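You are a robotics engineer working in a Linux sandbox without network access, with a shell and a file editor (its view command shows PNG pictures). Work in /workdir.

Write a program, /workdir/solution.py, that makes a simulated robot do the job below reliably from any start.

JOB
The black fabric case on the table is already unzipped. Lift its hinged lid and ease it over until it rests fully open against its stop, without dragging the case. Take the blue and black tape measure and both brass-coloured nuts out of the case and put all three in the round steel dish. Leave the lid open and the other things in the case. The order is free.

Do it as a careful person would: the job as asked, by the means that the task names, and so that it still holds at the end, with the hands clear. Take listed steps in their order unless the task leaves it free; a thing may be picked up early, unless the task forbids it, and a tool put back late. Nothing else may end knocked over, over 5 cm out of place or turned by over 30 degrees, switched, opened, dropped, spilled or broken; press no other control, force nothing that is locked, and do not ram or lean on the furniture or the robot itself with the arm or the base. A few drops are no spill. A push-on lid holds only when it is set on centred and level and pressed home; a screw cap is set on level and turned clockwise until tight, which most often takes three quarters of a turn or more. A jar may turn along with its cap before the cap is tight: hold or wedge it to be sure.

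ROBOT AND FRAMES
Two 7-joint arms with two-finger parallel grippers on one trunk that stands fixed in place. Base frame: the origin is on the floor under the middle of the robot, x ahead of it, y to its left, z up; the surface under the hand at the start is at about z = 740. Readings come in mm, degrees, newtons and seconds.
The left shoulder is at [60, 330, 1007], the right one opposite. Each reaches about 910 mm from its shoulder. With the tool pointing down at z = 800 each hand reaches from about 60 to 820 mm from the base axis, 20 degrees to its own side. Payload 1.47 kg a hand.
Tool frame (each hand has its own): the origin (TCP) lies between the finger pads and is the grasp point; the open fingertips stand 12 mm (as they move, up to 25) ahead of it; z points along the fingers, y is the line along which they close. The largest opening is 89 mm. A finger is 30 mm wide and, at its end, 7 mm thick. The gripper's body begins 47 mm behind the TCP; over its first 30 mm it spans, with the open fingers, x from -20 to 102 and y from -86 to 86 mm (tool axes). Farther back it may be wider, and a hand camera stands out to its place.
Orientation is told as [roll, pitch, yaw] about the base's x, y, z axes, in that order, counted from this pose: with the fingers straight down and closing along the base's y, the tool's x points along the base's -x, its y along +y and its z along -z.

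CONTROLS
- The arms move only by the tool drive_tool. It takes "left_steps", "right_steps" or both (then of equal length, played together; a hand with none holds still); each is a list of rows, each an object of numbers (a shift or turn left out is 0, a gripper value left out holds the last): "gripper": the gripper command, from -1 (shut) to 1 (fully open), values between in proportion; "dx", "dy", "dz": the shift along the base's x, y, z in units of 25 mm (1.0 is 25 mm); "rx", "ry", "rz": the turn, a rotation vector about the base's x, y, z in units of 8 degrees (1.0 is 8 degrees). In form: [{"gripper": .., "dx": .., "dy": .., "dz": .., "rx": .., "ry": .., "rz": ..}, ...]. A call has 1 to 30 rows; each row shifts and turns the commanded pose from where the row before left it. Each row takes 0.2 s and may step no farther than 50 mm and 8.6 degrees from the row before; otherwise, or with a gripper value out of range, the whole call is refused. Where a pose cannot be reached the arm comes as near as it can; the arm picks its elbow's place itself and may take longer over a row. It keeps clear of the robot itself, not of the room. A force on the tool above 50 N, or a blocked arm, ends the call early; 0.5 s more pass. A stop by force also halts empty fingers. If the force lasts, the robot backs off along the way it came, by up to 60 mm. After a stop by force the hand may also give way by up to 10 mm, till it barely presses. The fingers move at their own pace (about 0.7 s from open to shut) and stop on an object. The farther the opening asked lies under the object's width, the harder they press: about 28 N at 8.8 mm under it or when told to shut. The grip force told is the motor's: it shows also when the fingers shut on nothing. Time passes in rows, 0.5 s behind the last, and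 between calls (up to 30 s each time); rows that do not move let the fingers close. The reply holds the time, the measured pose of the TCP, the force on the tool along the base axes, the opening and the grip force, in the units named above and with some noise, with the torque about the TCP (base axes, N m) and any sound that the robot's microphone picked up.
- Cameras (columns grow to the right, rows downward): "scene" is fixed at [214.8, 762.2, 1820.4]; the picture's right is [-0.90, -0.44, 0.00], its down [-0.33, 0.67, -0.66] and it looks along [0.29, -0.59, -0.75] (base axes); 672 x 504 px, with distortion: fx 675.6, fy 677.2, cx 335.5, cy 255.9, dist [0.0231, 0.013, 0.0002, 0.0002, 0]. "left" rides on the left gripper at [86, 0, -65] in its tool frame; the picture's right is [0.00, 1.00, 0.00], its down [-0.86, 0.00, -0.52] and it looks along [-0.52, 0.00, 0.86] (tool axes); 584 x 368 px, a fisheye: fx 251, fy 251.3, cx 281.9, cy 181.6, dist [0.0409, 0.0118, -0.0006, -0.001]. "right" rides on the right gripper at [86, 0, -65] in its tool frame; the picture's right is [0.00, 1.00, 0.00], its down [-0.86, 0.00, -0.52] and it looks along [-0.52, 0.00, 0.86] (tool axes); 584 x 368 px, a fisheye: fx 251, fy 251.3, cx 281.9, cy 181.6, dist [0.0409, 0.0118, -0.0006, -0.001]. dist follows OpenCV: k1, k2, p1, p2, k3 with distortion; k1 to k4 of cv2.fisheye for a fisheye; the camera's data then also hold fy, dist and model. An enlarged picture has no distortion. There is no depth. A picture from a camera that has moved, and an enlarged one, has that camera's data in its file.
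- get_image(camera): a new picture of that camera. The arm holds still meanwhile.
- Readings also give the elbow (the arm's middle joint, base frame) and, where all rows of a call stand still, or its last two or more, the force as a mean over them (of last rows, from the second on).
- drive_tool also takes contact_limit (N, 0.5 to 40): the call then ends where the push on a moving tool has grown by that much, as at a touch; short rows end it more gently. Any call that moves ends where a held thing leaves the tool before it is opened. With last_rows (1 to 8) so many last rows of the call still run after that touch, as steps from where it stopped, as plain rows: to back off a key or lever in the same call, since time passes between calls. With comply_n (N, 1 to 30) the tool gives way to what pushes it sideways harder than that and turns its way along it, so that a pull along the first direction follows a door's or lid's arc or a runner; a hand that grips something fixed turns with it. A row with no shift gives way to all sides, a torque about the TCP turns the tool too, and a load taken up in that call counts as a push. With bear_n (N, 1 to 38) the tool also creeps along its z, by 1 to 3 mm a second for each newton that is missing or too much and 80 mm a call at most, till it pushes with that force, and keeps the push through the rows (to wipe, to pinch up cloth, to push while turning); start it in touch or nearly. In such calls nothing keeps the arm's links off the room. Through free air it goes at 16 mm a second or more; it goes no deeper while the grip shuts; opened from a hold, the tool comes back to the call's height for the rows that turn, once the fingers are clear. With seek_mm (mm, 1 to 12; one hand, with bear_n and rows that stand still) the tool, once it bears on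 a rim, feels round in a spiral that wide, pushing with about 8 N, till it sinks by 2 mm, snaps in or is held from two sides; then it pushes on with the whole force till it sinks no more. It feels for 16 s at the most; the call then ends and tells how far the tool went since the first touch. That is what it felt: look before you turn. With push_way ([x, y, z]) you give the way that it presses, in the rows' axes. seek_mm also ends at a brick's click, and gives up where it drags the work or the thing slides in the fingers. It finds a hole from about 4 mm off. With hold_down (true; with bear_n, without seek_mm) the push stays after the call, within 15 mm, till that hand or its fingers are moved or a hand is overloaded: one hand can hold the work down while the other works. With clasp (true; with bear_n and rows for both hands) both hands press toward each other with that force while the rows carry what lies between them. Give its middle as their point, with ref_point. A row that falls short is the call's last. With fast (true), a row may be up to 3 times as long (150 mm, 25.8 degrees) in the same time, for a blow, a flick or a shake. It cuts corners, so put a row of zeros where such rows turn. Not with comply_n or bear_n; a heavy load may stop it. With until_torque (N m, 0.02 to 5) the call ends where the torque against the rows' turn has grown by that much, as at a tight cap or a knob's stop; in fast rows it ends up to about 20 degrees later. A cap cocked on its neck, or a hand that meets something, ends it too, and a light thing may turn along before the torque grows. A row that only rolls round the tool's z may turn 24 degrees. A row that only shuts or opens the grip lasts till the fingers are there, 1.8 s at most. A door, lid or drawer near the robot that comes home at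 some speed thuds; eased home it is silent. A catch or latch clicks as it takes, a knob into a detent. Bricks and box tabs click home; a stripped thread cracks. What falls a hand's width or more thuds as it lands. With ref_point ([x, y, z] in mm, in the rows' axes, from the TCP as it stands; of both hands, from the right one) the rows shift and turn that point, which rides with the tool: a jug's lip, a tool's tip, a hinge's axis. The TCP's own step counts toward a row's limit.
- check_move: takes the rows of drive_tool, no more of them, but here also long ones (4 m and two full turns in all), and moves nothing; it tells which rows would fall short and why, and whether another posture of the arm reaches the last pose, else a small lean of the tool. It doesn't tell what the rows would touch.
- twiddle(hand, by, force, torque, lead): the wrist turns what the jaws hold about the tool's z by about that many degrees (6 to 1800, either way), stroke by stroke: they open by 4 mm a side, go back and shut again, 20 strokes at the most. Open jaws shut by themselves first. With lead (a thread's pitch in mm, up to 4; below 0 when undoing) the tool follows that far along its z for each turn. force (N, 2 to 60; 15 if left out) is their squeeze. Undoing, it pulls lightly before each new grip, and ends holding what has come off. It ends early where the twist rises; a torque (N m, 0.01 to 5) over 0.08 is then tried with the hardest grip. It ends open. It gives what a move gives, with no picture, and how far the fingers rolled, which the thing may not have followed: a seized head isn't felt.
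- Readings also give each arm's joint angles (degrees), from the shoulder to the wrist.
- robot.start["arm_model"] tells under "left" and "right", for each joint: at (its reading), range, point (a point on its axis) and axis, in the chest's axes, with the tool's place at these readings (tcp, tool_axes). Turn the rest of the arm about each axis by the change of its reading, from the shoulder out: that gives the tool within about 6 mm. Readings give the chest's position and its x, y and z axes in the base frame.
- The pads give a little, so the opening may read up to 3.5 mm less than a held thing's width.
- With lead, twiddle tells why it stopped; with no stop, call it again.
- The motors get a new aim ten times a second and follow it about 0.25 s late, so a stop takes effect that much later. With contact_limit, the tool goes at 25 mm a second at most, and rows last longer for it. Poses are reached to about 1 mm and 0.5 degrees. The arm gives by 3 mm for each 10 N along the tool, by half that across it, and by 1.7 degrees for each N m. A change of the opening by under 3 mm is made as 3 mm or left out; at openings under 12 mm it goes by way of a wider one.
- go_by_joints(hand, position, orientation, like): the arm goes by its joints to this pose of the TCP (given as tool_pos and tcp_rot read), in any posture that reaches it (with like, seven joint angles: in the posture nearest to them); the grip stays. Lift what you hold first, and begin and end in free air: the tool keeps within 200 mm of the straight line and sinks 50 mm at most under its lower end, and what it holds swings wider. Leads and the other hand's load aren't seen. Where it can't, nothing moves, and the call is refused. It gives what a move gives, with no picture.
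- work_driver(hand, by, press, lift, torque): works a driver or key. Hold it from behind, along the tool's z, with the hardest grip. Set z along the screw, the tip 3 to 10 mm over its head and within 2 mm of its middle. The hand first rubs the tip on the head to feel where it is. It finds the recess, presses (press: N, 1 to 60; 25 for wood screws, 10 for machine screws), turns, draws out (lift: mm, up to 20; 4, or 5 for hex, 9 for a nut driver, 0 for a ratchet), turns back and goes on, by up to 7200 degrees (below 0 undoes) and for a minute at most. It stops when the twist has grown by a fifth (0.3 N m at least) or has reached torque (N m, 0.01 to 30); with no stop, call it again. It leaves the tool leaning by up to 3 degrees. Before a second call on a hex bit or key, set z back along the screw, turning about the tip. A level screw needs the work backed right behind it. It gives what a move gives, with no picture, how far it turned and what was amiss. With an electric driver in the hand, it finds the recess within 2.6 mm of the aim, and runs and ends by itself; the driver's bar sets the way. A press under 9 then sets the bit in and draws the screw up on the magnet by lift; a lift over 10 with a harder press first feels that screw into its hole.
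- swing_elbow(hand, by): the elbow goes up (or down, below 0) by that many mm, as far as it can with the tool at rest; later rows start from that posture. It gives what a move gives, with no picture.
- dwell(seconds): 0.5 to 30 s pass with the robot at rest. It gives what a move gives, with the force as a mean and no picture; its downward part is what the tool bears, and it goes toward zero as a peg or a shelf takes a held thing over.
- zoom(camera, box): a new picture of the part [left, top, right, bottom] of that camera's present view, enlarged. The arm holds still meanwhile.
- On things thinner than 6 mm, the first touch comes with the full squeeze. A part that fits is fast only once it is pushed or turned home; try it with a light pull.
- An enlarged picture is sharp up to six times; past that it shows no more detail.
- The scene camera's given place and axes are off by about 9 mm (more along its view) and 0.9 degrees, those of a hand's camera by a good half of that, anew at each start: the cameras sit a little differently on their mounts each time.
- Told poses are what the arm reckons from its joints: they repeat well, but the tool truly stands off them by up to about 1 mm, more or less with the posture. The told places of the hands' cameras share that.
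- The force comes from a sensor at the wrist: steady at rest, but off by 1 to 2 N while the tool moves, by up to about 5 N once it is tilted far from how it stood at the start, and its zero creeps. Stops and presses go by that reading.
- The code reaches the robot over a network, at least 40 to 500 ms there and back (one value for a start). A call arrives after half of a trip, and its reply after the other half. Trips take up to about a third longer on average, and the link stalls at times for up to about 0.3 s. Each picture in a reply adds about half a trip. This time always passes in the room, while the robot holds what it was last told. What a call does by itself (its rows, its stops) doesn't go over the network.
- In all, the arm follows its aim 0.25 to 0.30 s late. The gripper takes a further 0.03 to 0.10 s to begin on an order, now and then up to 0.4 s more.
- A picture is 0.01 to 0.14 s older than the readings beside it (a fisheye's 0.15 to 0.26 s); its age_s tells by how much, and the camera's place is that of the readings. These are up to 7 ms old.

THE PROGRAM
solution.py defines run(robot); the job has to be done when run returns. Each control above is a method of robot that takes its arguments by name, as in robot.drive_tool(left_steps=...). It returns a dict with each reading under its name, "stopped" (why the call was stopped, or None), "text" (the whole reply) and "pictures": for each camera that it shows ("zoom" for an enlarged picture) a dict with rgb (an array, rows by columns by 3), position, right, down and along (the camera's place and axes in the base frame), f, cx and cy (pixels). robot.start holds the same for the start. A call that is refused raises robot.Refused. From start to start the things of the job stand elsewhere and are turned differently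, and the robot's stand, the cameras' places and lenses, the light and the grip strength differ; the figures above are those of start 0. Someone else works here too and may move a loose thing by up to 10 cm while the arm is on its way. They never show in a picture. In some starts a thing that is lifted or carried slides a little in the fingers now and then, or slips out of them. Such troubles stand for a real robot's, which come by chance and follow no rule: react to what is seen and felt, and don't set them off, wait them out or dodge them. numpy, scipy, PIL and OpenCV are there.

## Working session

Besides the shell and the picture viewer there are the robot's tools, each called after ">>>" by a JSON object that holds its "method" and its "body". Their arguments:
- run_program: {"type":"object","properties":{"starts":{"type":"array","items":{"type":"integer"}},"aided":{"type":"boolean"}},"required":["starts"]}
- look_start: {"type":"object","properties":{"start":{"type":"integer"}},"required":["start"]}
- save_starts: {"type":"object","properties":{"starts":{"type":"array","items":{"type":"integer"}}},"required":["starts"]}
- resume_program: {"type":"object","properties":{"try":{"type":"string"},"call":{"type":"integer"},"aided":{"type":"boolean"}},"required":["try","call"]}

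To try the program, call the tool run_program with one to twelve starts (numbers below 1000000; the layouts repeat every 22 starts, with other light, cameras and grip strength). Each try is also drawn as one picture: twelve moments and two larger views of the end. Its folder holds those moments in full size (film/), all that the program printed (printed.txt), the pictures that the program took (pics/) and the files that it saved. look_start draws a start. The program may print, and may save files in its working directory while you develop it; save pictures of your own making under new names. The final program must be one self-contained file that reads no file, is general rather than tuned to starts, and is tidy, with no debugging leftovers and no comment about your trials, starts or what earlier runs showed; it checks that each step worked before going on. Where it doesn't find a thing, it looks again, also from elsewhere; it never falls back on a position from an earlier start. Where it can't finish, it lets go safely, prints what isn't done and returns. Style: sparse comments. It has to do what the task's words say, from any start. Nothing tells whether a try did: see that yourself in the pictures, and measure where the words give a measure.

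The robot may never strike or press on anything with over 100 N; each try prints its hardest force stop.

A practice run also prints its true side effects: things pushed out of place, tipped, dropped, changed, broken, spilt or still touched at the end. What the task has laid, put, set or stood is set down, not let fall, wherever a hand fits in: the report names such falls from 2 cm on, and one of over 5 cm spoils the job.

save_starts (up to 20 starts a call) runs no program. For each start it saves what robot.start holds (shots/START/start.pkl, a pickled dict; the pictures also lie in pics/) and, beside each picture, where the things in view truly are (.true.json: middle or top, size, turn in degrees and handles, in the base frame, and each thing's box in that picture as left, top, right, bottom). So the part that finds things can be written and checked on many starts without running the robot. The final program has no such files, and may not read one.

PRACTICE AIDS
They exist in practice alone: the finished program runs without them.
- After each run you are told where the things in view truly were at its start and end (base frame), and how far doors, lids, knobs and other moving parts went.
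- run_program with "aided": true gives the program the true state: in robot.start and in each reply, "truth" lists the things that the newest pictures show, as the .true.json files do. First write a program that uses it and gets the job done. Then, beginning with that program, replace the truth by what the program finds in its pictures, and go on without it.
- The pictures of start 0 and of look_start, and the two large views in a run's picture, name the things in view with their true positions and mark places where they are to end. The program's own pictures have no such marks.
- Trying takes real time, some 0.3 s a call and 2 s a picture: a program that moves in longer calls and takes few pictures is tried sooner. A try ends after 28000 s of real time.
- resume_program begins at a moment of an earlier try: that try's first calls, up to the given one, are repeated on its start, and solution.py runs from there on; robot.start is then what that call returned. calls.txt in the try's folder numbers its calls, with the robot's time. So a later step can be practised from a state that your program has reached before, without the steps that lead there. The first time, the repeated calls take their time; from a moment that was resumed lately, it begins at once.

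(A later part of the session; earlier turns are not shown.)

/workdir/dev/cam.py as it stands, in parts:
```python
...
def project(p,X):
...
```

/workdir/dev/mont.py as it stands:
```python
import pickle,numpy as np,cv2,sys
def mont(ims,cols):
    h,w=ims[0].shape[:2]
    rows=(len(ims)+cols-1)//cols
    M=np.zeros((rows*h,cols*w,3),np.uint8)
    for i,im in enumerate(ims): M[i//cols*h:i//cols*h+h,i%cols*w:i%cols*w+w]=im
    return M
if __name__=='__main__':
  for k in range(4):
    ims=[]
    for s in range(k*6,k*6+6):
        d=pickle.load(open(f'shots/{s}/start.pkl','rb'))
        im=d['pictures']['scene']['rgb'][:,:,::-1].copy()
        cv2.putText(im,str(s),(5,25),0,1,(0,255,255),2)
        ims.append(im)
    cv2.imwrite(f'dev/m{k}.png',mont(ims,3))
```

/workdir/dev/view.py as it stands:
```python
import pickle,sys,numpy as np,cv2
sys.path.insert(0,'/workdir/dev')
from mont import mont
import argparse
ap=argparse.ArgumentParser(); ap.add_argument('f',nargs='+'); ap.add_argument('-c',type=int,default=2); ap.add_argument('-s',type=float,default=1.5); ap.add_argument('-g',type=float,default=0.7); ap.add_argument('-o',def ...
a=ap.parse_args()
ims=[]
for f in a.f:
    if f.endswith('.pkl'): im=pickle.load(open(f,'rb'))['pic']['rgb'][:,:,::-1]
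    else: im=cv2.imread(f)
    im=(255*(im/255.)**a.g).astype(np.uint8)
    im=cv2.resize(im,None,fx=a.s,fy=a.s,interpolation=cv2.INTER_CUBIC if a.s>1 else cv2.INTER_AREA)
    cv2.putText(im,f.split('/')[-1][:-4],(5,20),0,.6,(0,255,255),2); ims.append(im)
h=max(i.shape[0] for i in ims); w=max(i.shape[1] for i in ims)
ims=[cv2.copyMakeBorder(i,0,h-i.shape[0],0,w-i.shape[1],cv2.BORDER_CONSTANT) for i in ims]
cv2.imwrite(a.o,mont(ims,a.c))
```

View /workdir/dev/v.png

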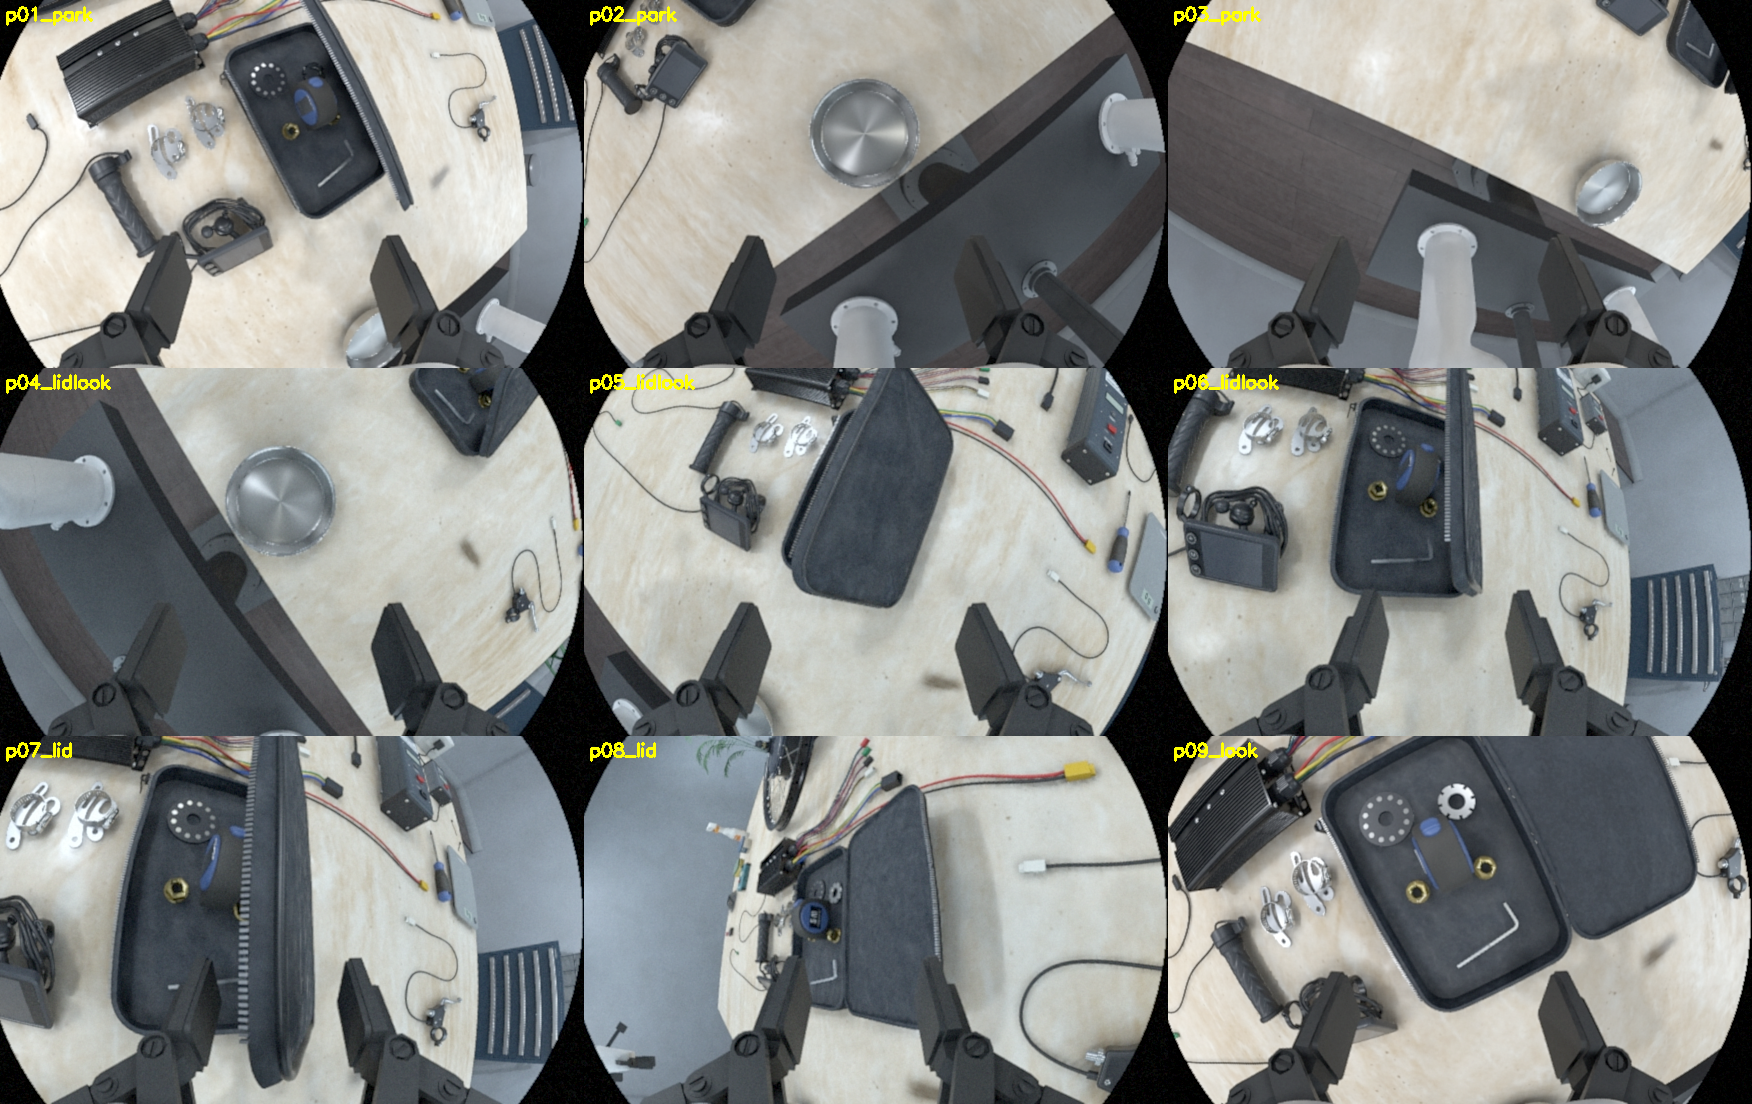

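```bash
cd /workdir; python3 dev/view.py runs/008_start5/p1[0-9]*.pkl runs/008_start5/p2[0-9]*.pkl -c 4 -s 0.8 -g 0.8
```

```text
(no output)
```

View /workdir/dev/v.png

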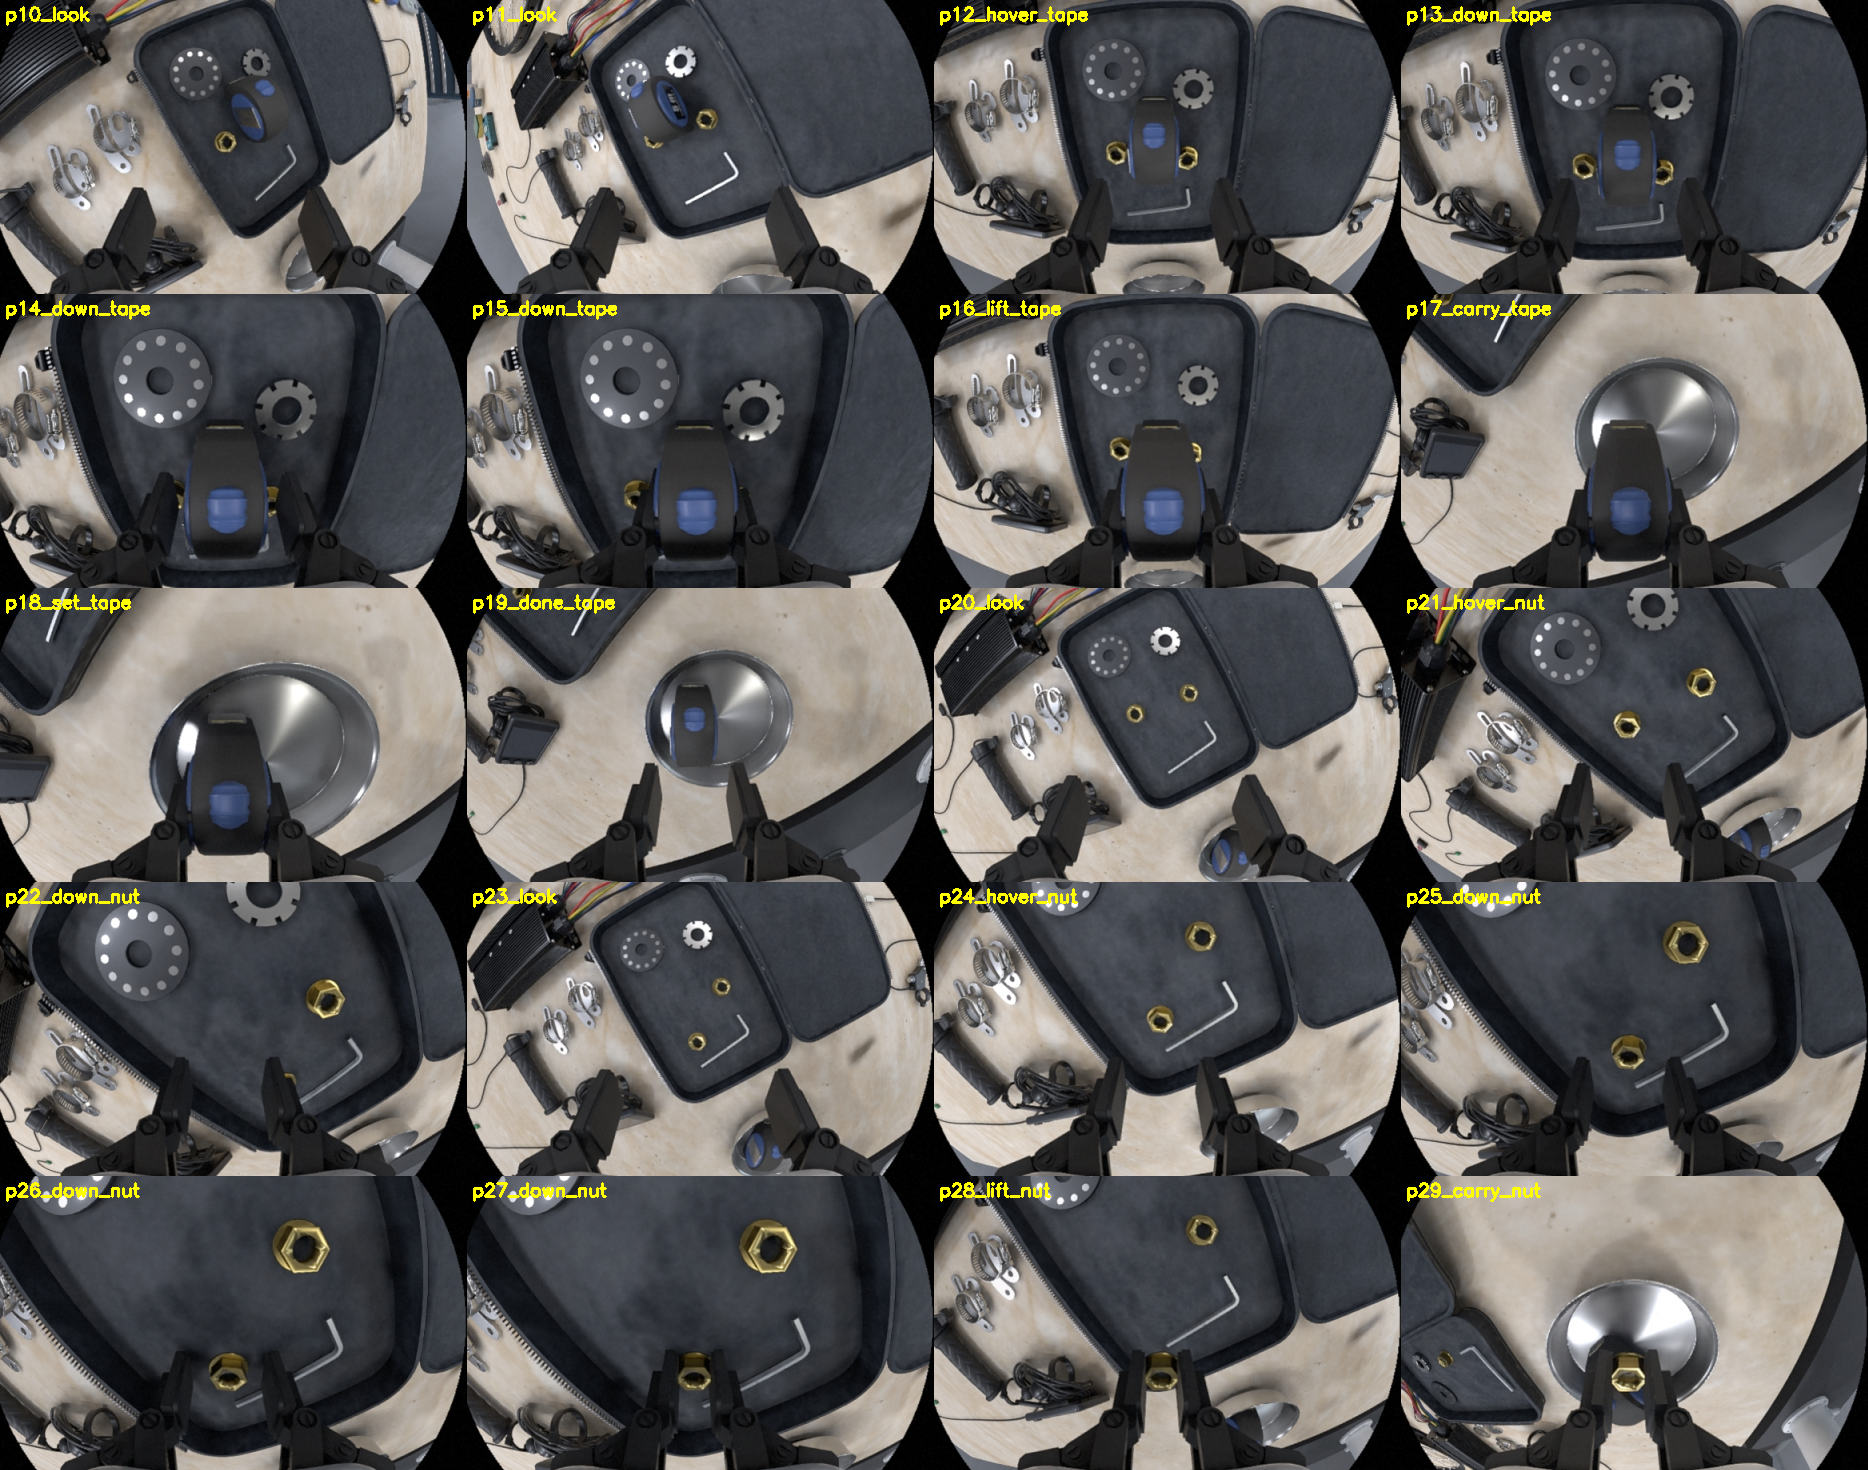

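```bash
cd /workdir/runs; for s in 008_start* 007*; do echo == $s; grep -E "MOVED|LOST|left the|slid|thud|sound|TRUTH.*(hover|down|look|lid)" $s/printed.txt | cut -c1-200; done; cat 008_start3/calls.txt | head -20; ls 008_start3 | grep -v pkl; nproc
```

```text
== 008_start0
TRUTH 22 down_nut axle nut [698.0, 163.0, 748.0] -90.0 0 [743.0, 754.0]
MOVED LATE
DISH MOVED
DISH MOVED
DISH MOVED
== 008_start1
== 008_start16
== 008_start3
== 008_start5
TRUTH 22 down_nut axle nut [649.0, 152.0, 748.0] -86.0 0 [743.0, 754.0]
MOVED LATE
  [lift_nut] t136.6 left [710.5, 99.8, 830.0] [0.0, 0.0, 160.6] F[-0.3, 0.2, -0.6] w0.0 g20.6 q4,6,7 [57.2, 72.4, -13.6] stopped in row 4 (left hand): the held thing left the tool; the commanded pose 
LOST
TRUTH 42 down_nut axle nut [713.0, 98.0, 749.0] -80.0 1 [743.0, 754.0]
DISH MOVED
DISH MOVED
== 008_start7
  [carry_nut] t130.7 left [532.6, 246.3, 842.6] [0.4, 9.9, 106.6] F[0.0, -0.1, -0.3] w0.0 g18.1 q4,6,7 [127.8, 40.1, -80.7] stopped in row 12 (left hand): the held thing left the tool; the commanded p
LOST
== 007_start11
LOST
1 5.3 s drive_tool
2 5.5 s get_image
3 8.7 s drive_tool
4 8.9 s get_image
5 11.5 s drive_tool
6 11.7 s get_image
7 16.0 s drive_tool
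8 16.2 s get_image
9 19.0 s drive_tool
10 19.1 s get_image
11 21.6 s drive_tool
12 21.8 s get_image
13 26.7 s drive_tool
14 26.9 s get_image
15 34.3 s drive_tool
16 41.7 s drive_tool
17 48.0 s drive_tool
18 50.0 s drive_tool
19 50.2 s get_image
20 54.0 s drive_tool
calls.txt
film
film.png
pics
printed.txt
solution.py
2
```

```bash
cd /workdir/runs; grep -B3 -A6 LOST 008_start7/printed.txt | cut -c1-330; echo; grep -B3 -A4 LOST 008_start5/printed.txt | cut -c1-330; ls 008_start7/*.pkl | xargs -n1 basename | tr '\n' ' '; cd ..; python3 dev/view.py runs/008_start7/p2[5-9]*.pkl runs/008_start7/p3[0-9]*.pkl -c 4 -s 0.8 -g 0.8
```

```text
TRUTH 34 lift_nut axle nut [762.0, 100.0, 820.0] -80.0 1 [815.0, 826.0]
  [carry_nut] t130.7 left [532.6, 246.3, 842.6] [0.4, 9.9, 106.6] F[0.0, -0.1, -0.3] w0.0 g18.1 q4,6,7 [127.8, 40.1, -80.7] stopped in row 12 (left hand): the held thing left the tool; the commanded pose is now the measured one
TRUTH 35 carry_nut axle nut [529.0, 46.0, 754.0] -96.0 75 [742.0, 765.0]
LOST
  [lost] t133.6 left [475.0, 257.0, 948.9] [0.0, 20.2, 169.9] F[0.2, 0.0, -0.1] w88.7 g0.1 q4,6,7 [148.0, 32.6, 2.8]
TRUTH 36 lost axle nut [511.0, 2.0, 750.0] 74.0 90 [735.0, 764.0]
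  [look] t135.8 left [711.7, 152.6, 919.5] [-0.2, 19.8, 165.0] F[0.0, 0.2, -0.1] w88.7 g0.1 q4,6,7 [92.4, 38.9, -0.8]
nut [511.    2.  750.5] grasp [511.    2.  770.5] [ 0. -0.  0.] -36 44 0.0 88.7
  [hover_nut] t138.5 left [510.0, 2.1, 845.6] [0.3, 0.0, 143.8] F[0.2, 0.0, 0.0] w44.1 g0.0 q4,6,7 [105.5, 50.2, 0.6]
  [down_nut] t140.0 left [510.9, 1.9, 795.8] [0.0, 0.2, 144.3] F[0.0, 0.2, 0.4] w44.1 g0.1 q4,6,7 [107.2, 43.4, 1.6]

  [down_nut] t134.0 left [711.2, 99.8, 768.3] [0.0, 0.0, 160.6] F[-0.1, 0.2, -0.3] w19.2 g28.2 q4,6,7 [58.8, 66.5, -14.8]
  [lift_nut] t135.4 left [710.8, 99.8, 783.5] [0.0, 0.0, 160.6] F[0.0, 0.3, -0.5] w19.2 g27.2 q4,6,7 [58.8, 67.8, -14.6]
  [lift_nut] t136.6 left [710.5, 99.8, 830.0] [0.0, 0.0, 160.6] F[-0.3, 0.2, -0.6] w0.0 g20.6 q4,6,7 [57.2, 72.4, -13.6] stopped in row 4 (left hand): the held thing left the tool; the commanded pose is now the measured one
LOST
  [look] t138.6 left [661.5, 154.8, 920.4] [0.0, 20.1, 163.9] F[-0.1, 0.1, -0.5] w88.8 g0.0 q4,6,7 [104.9, 38.9, -21.1]
nut [713.   99.  748.5] grasp [713.   99.  768.5] [ 0. -0.  0.] -19 44 0.0 10.0
  [hover_nut] t140.3 left [712.5, 99.2, 841.9] [0.1, -0.3, 160.5] F[0.0, 0.6, -0.3] w43.5 g0.0 q4,6,7 [54.3, 74.6, -12.7]
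  [down_nut] t141.9 left [713.7, 98.7, 794.7] [-0.1, 0.3, 160.5] F[-0.3, 0.2, -0.1] w43.5 g0.1 q4,6,7 [57.6, 68.3, -13.5]
p01_park.pkl p02_park.pkl p03_park.pkl p04_lidlook.pkl p05_lidlook.pkl p06_lidlook.pkl p07_lid.pkl p08_lid.pkl p09_look.pkl p10_look.pkl p11_look.pkl p12_hover_tape.pkl p13_down_tape.pkl p14_down_tape.pkl p15_down_tape.pkl p16_lift_tape.pkl p17_carry_tape.pkl p18_set_tape.pkl p19_done_tape.pkl p20_look.pkl p21_hover_nut.pkl p22_down_nut.pkl p23_down_nut.pkl p24_down_nut.pkl p25_lift_nut.pkl p26_carry_nut.pkl p27_set_nut.pkl p28_done_nut.pkl p29_look.pkl p30_hover_nut.pkl p31_down_nut.pkl p32_down_nut.pkl p33_down_nut.pkl p34_lift_nut.pkl p35_carry_nut.pkl p36_lost.pkl p37_look.pkl p38_hover_nut.pkl p39_down_nut.pkl p40_down_nut.pkl p41_down_nut.pkl p42_lift_nut.pkl p43_carry_nut.pkl p44_set_nut.pkl p45_done_nut.pkl p46_look.pkl p47_look.pkl start.pkl 
```

View /workdir/dev/v.png

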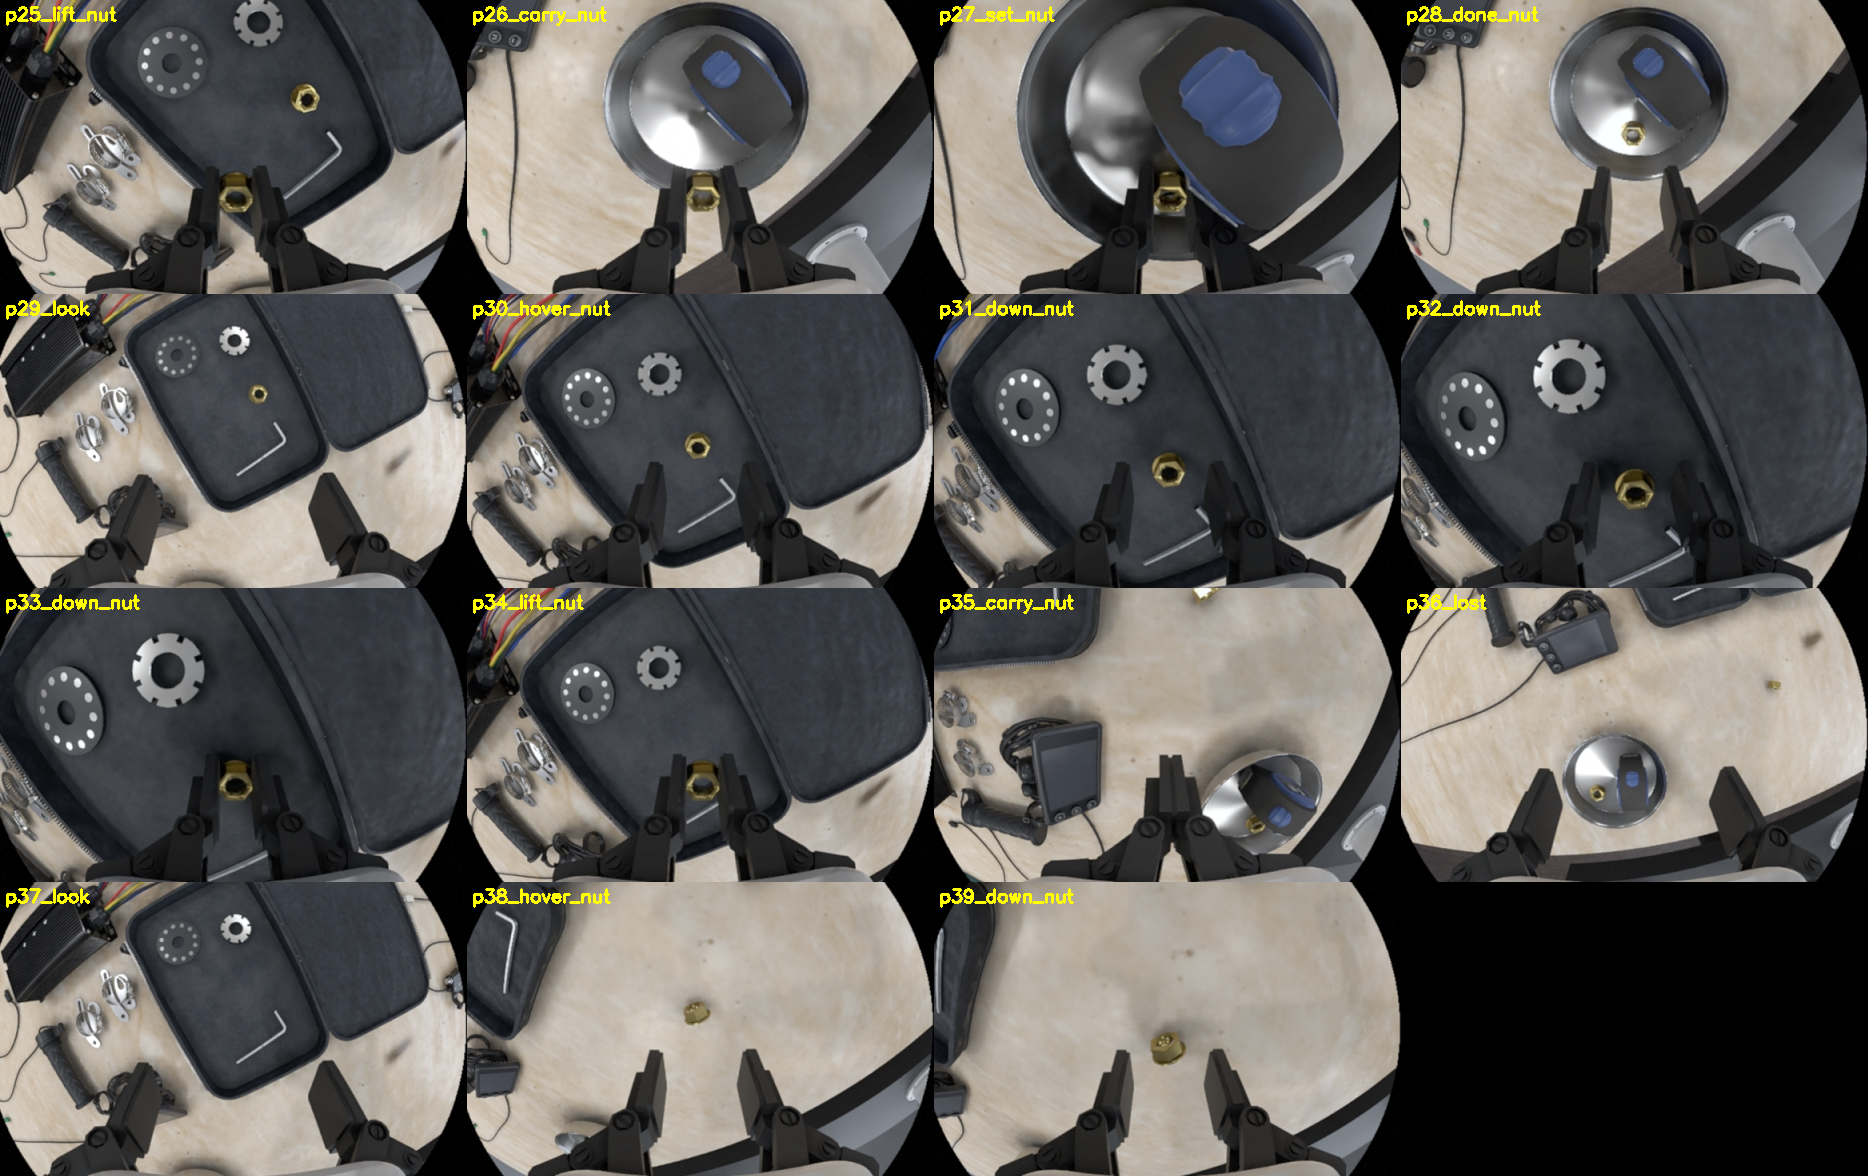

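```bash
cd /workdir/dev; cat > data.py <<'EOF'
import pickle,glob,json,os,sys,numpy as np,cv2
from scipy.spatial.transform import Rotation
TD=np.diag([-1.,1,-1])
def load_run(run):
    out=[]
    for f in sorted(glob.glob(f'/workdir/runs/{run}/p*.pkl')):
        d=pickle.load(open(f,'rb')); d['name']=os.path.basename(f)[:-4]; s=d['state']; c=d['cam']
        if c!='scene':
            d['place']=np.array(s[c+'_tool_pos']); d['axes']=Rotation.from_euler('xyz',s[c+'_tcp_rot'],degrees=True).as_matrix()@TD; d['opening']=s[c+'_gripper_width']
        out.append(d)
    return out
def load_start(run): return pickle.load(open(f'/workdir/runs/{run}/start.pkl','rb'))
RUNS=['007_start11']+[f'008_start{s}' for s in (0,1,3,5,7,16)]
EOF
cat > t_fing.py <<'EOF'
from data import *
from mont import mont
ims=[]
for run in RUNS:
    P=load_run(run); st=load_start(run)
    L=[p for p in P if p['cam']=='left' and p['opening']>87][:3]
    p=L[0]; pic=p['pic']
    A=p['axes']
    print(run, (A.T@(np.array(pic['position'])-p['place'])).round(2), (A.T@np.array(pic['right'])).round(4),(A.T@np.array(pic['along'])).round(4), round(pic['f'],1),pic['cx'],pic['cy'],pic['dist'],[q['opening'] for q in L], pic.keys())
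    c=np.max([q['pic']['rgb'] for q in L]+[st['pictures']['left']['rgb']],axis=0)[:,:,::-1]
    c=(255*(c/255.)**.6).astype(np.uint8)
    ims.append(cv2.resize(np.hstack([c[215:345,95:215],c[215:345,350:470]]),None,fx=3,fy=3,interpolation=cv2.INTER_CUBIC))
cv2.imwrite('v.png',mont(ims[:6],2))
EOF
python3 t_fing.py
```

```text
007_start11 [ 8.606e+01  1.000e-02 -6.398e+01] [-2.0000e-03  1.0001e+00 -9.0000e-04] [-5.179e-01 -3.000e-04  8.554e-01] 251.0 281.9 181.6 [ 0.0409  0.0118 -0.0006 -0.001 ] [88.8, 88.8, 88.8] dict_keys(['position', 'right', 'down', 'along', 'f', 'cx', 'cy', 'fy', 'dist', 'model', 'age_s', 'rgb'])
008_start0 [ 86.13   0.56 -63.6 ] [-3.5e-03  1.0e+00  6.0e-04] [-0.5157 -0.0022  0.8568] 251.0 281.9 181.6 [ 0.0409  0.0118 -0.0006 -0.001 ] [88.9, 88.9, 88.9] dict_keys(['position', 'right', 'down', 'along', 'f', 'cx', 'cy', 'fy', 'dist', 'model', 'age_s', 'rgb'])
008_start1 [ 85.25  -0.74 -63.61] [5.0000e-04 1.0001e+00 7.0000e-04] [-5.172e-01 -4.000e-04  8.559e-01] 251.0 281.9 181.6 [ 0.0409  0.0118 -0.0006 -0.001 ] [88.8, 88.8, 88.8] dict_keys(['position', 'right', 'down', 'along', 'f', 'cx', 'cy', 'fy', 'dist', 'model', 'age_s', 'rgb'])
008_start3 [ 86.3   -0.55 -63.44] [-0.0012  1.     -0.0017] [-0.5163  0.0009  0.8564] 251.0 281.9 181.6 [ 0.0409  0.0118 -0.0006 -0.001 ] [88.7, 88.7, 88.7] dict_keys(['position', 'right', 'down', 'along', 'f', 'cx', 'cy', 'fy', 'dist', 'model', 'age_s', 'rgb'])
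008_start5 [ 85.19  -1.98 -63.82] [ 1.e-03  1.e+00 -2.e-04] [-5.162e-01  7.000e-04  8.564e-01] 251.0 281.9 181.6 [ 0.0409  0.0118 -0.0006 -0.001 ] [88.8, 88.8, 88.8] dict_keys(['position', 'right', 'down', 'along', 'f', 'cx', 'cy', 'fy', 'dist', 'model', 'age_s', 'rgb'])
008_start7 [ 85.41  -1.01 -63.71] [5.e-04 1.e+00 6.e-04] [-5.183e-01 -3.000e-04  8.552e-01] 251.0 281.9 181.6 [ 0.0409  0.0118 -0.0006 -0.001 ] [88.7, 88.7, 88.7] dict_keys(['position', 'right', 'down', 'along', 'f', 'cx', 'cy', 'fy', 'dist', 'model', 'age_s', 'rgb'])
008_start16 [ 85.89  -0.51 -63.47] [-8.0e-04  1.0e+00  1.1e-03] [-0.5165 -0.0013  0.8563] 251.0 281.9 181.6 [ 0.0409  0.0118 -0.0006 -0.001 ] [88.8, 88.8, 88.8] dict_keys(['position', 'right', 'down', 'along', 'f', 'cx', 'cy', 'fy', 'dist', 'model', 'age_s', 'rgb'])
```

View /workdir/dev/v.png

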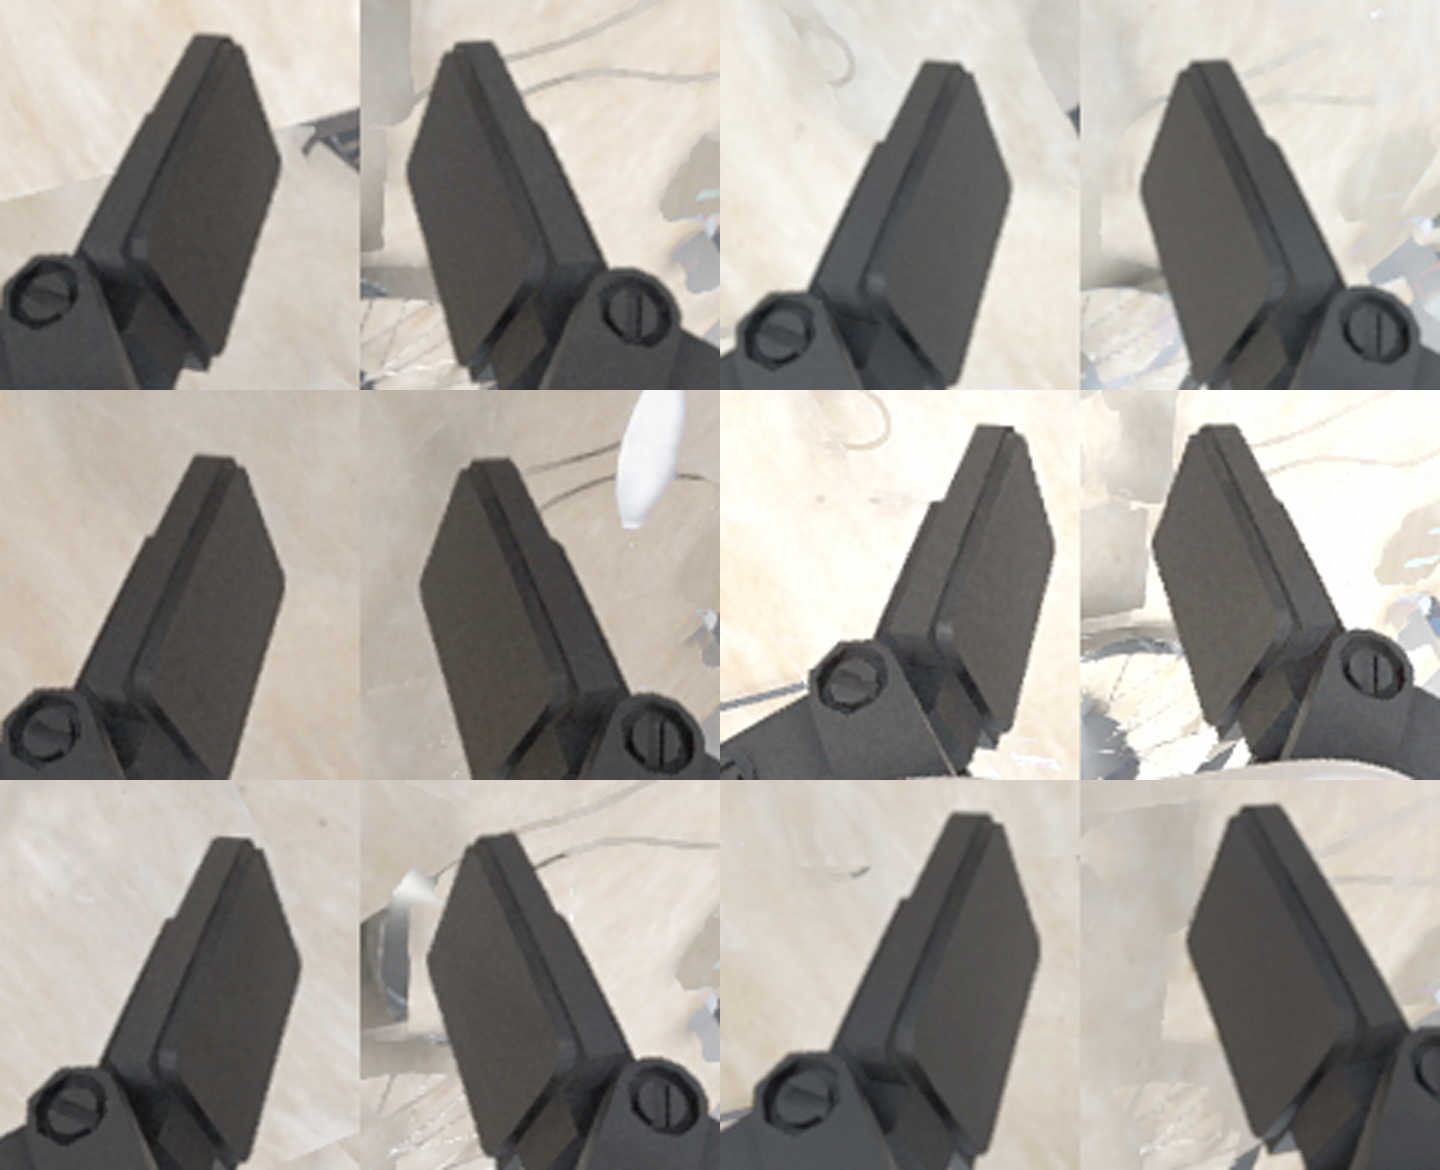

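```bash
cd /workdir/dev; cat > t_dish0.py <<'EOF'
from data import *
from mont import mont
from cam import project
ims=[]
for run in RUNS[1:]:
    P=load_run(run)
    for nm in ('p02','carry_tape','carry_nut','done_nut'):
        p=[q for q in P if nm in q['name']][0]
        d=[t for t in p['truth'] if t['name']=='parts dish'][0]
        c=np.array(d['centre']); a=np.linspace(0,6.3,50); px=project(p['pic'],c+np.c_[74*np.cos(a),74*np.sin(a),20+0*a])
        m=px.mean(0); r=np.abs(px-m).max()*1.3
        M=np.array([[r/220,0,m[0]-r],[0,r/220,m[1]-r]])
        ims.append(cv2.warpAffine(p['pic']['rgb'][:,:,::-1].copy(),M,(440,440),flags=cv2.INTER_CUBIC|cv2.WARP_INVERSE_MAP))
ims=[cv2.resize(i,(320,320),interpolation=cv2.INTER_AREA) for i in ims]
cv2.imwrite('v.png',mont([ims[4*r+c] for c in range(4) for r in range(6)],6))
EOF
python3 t_dish0.py
```

```text
(no output)
```

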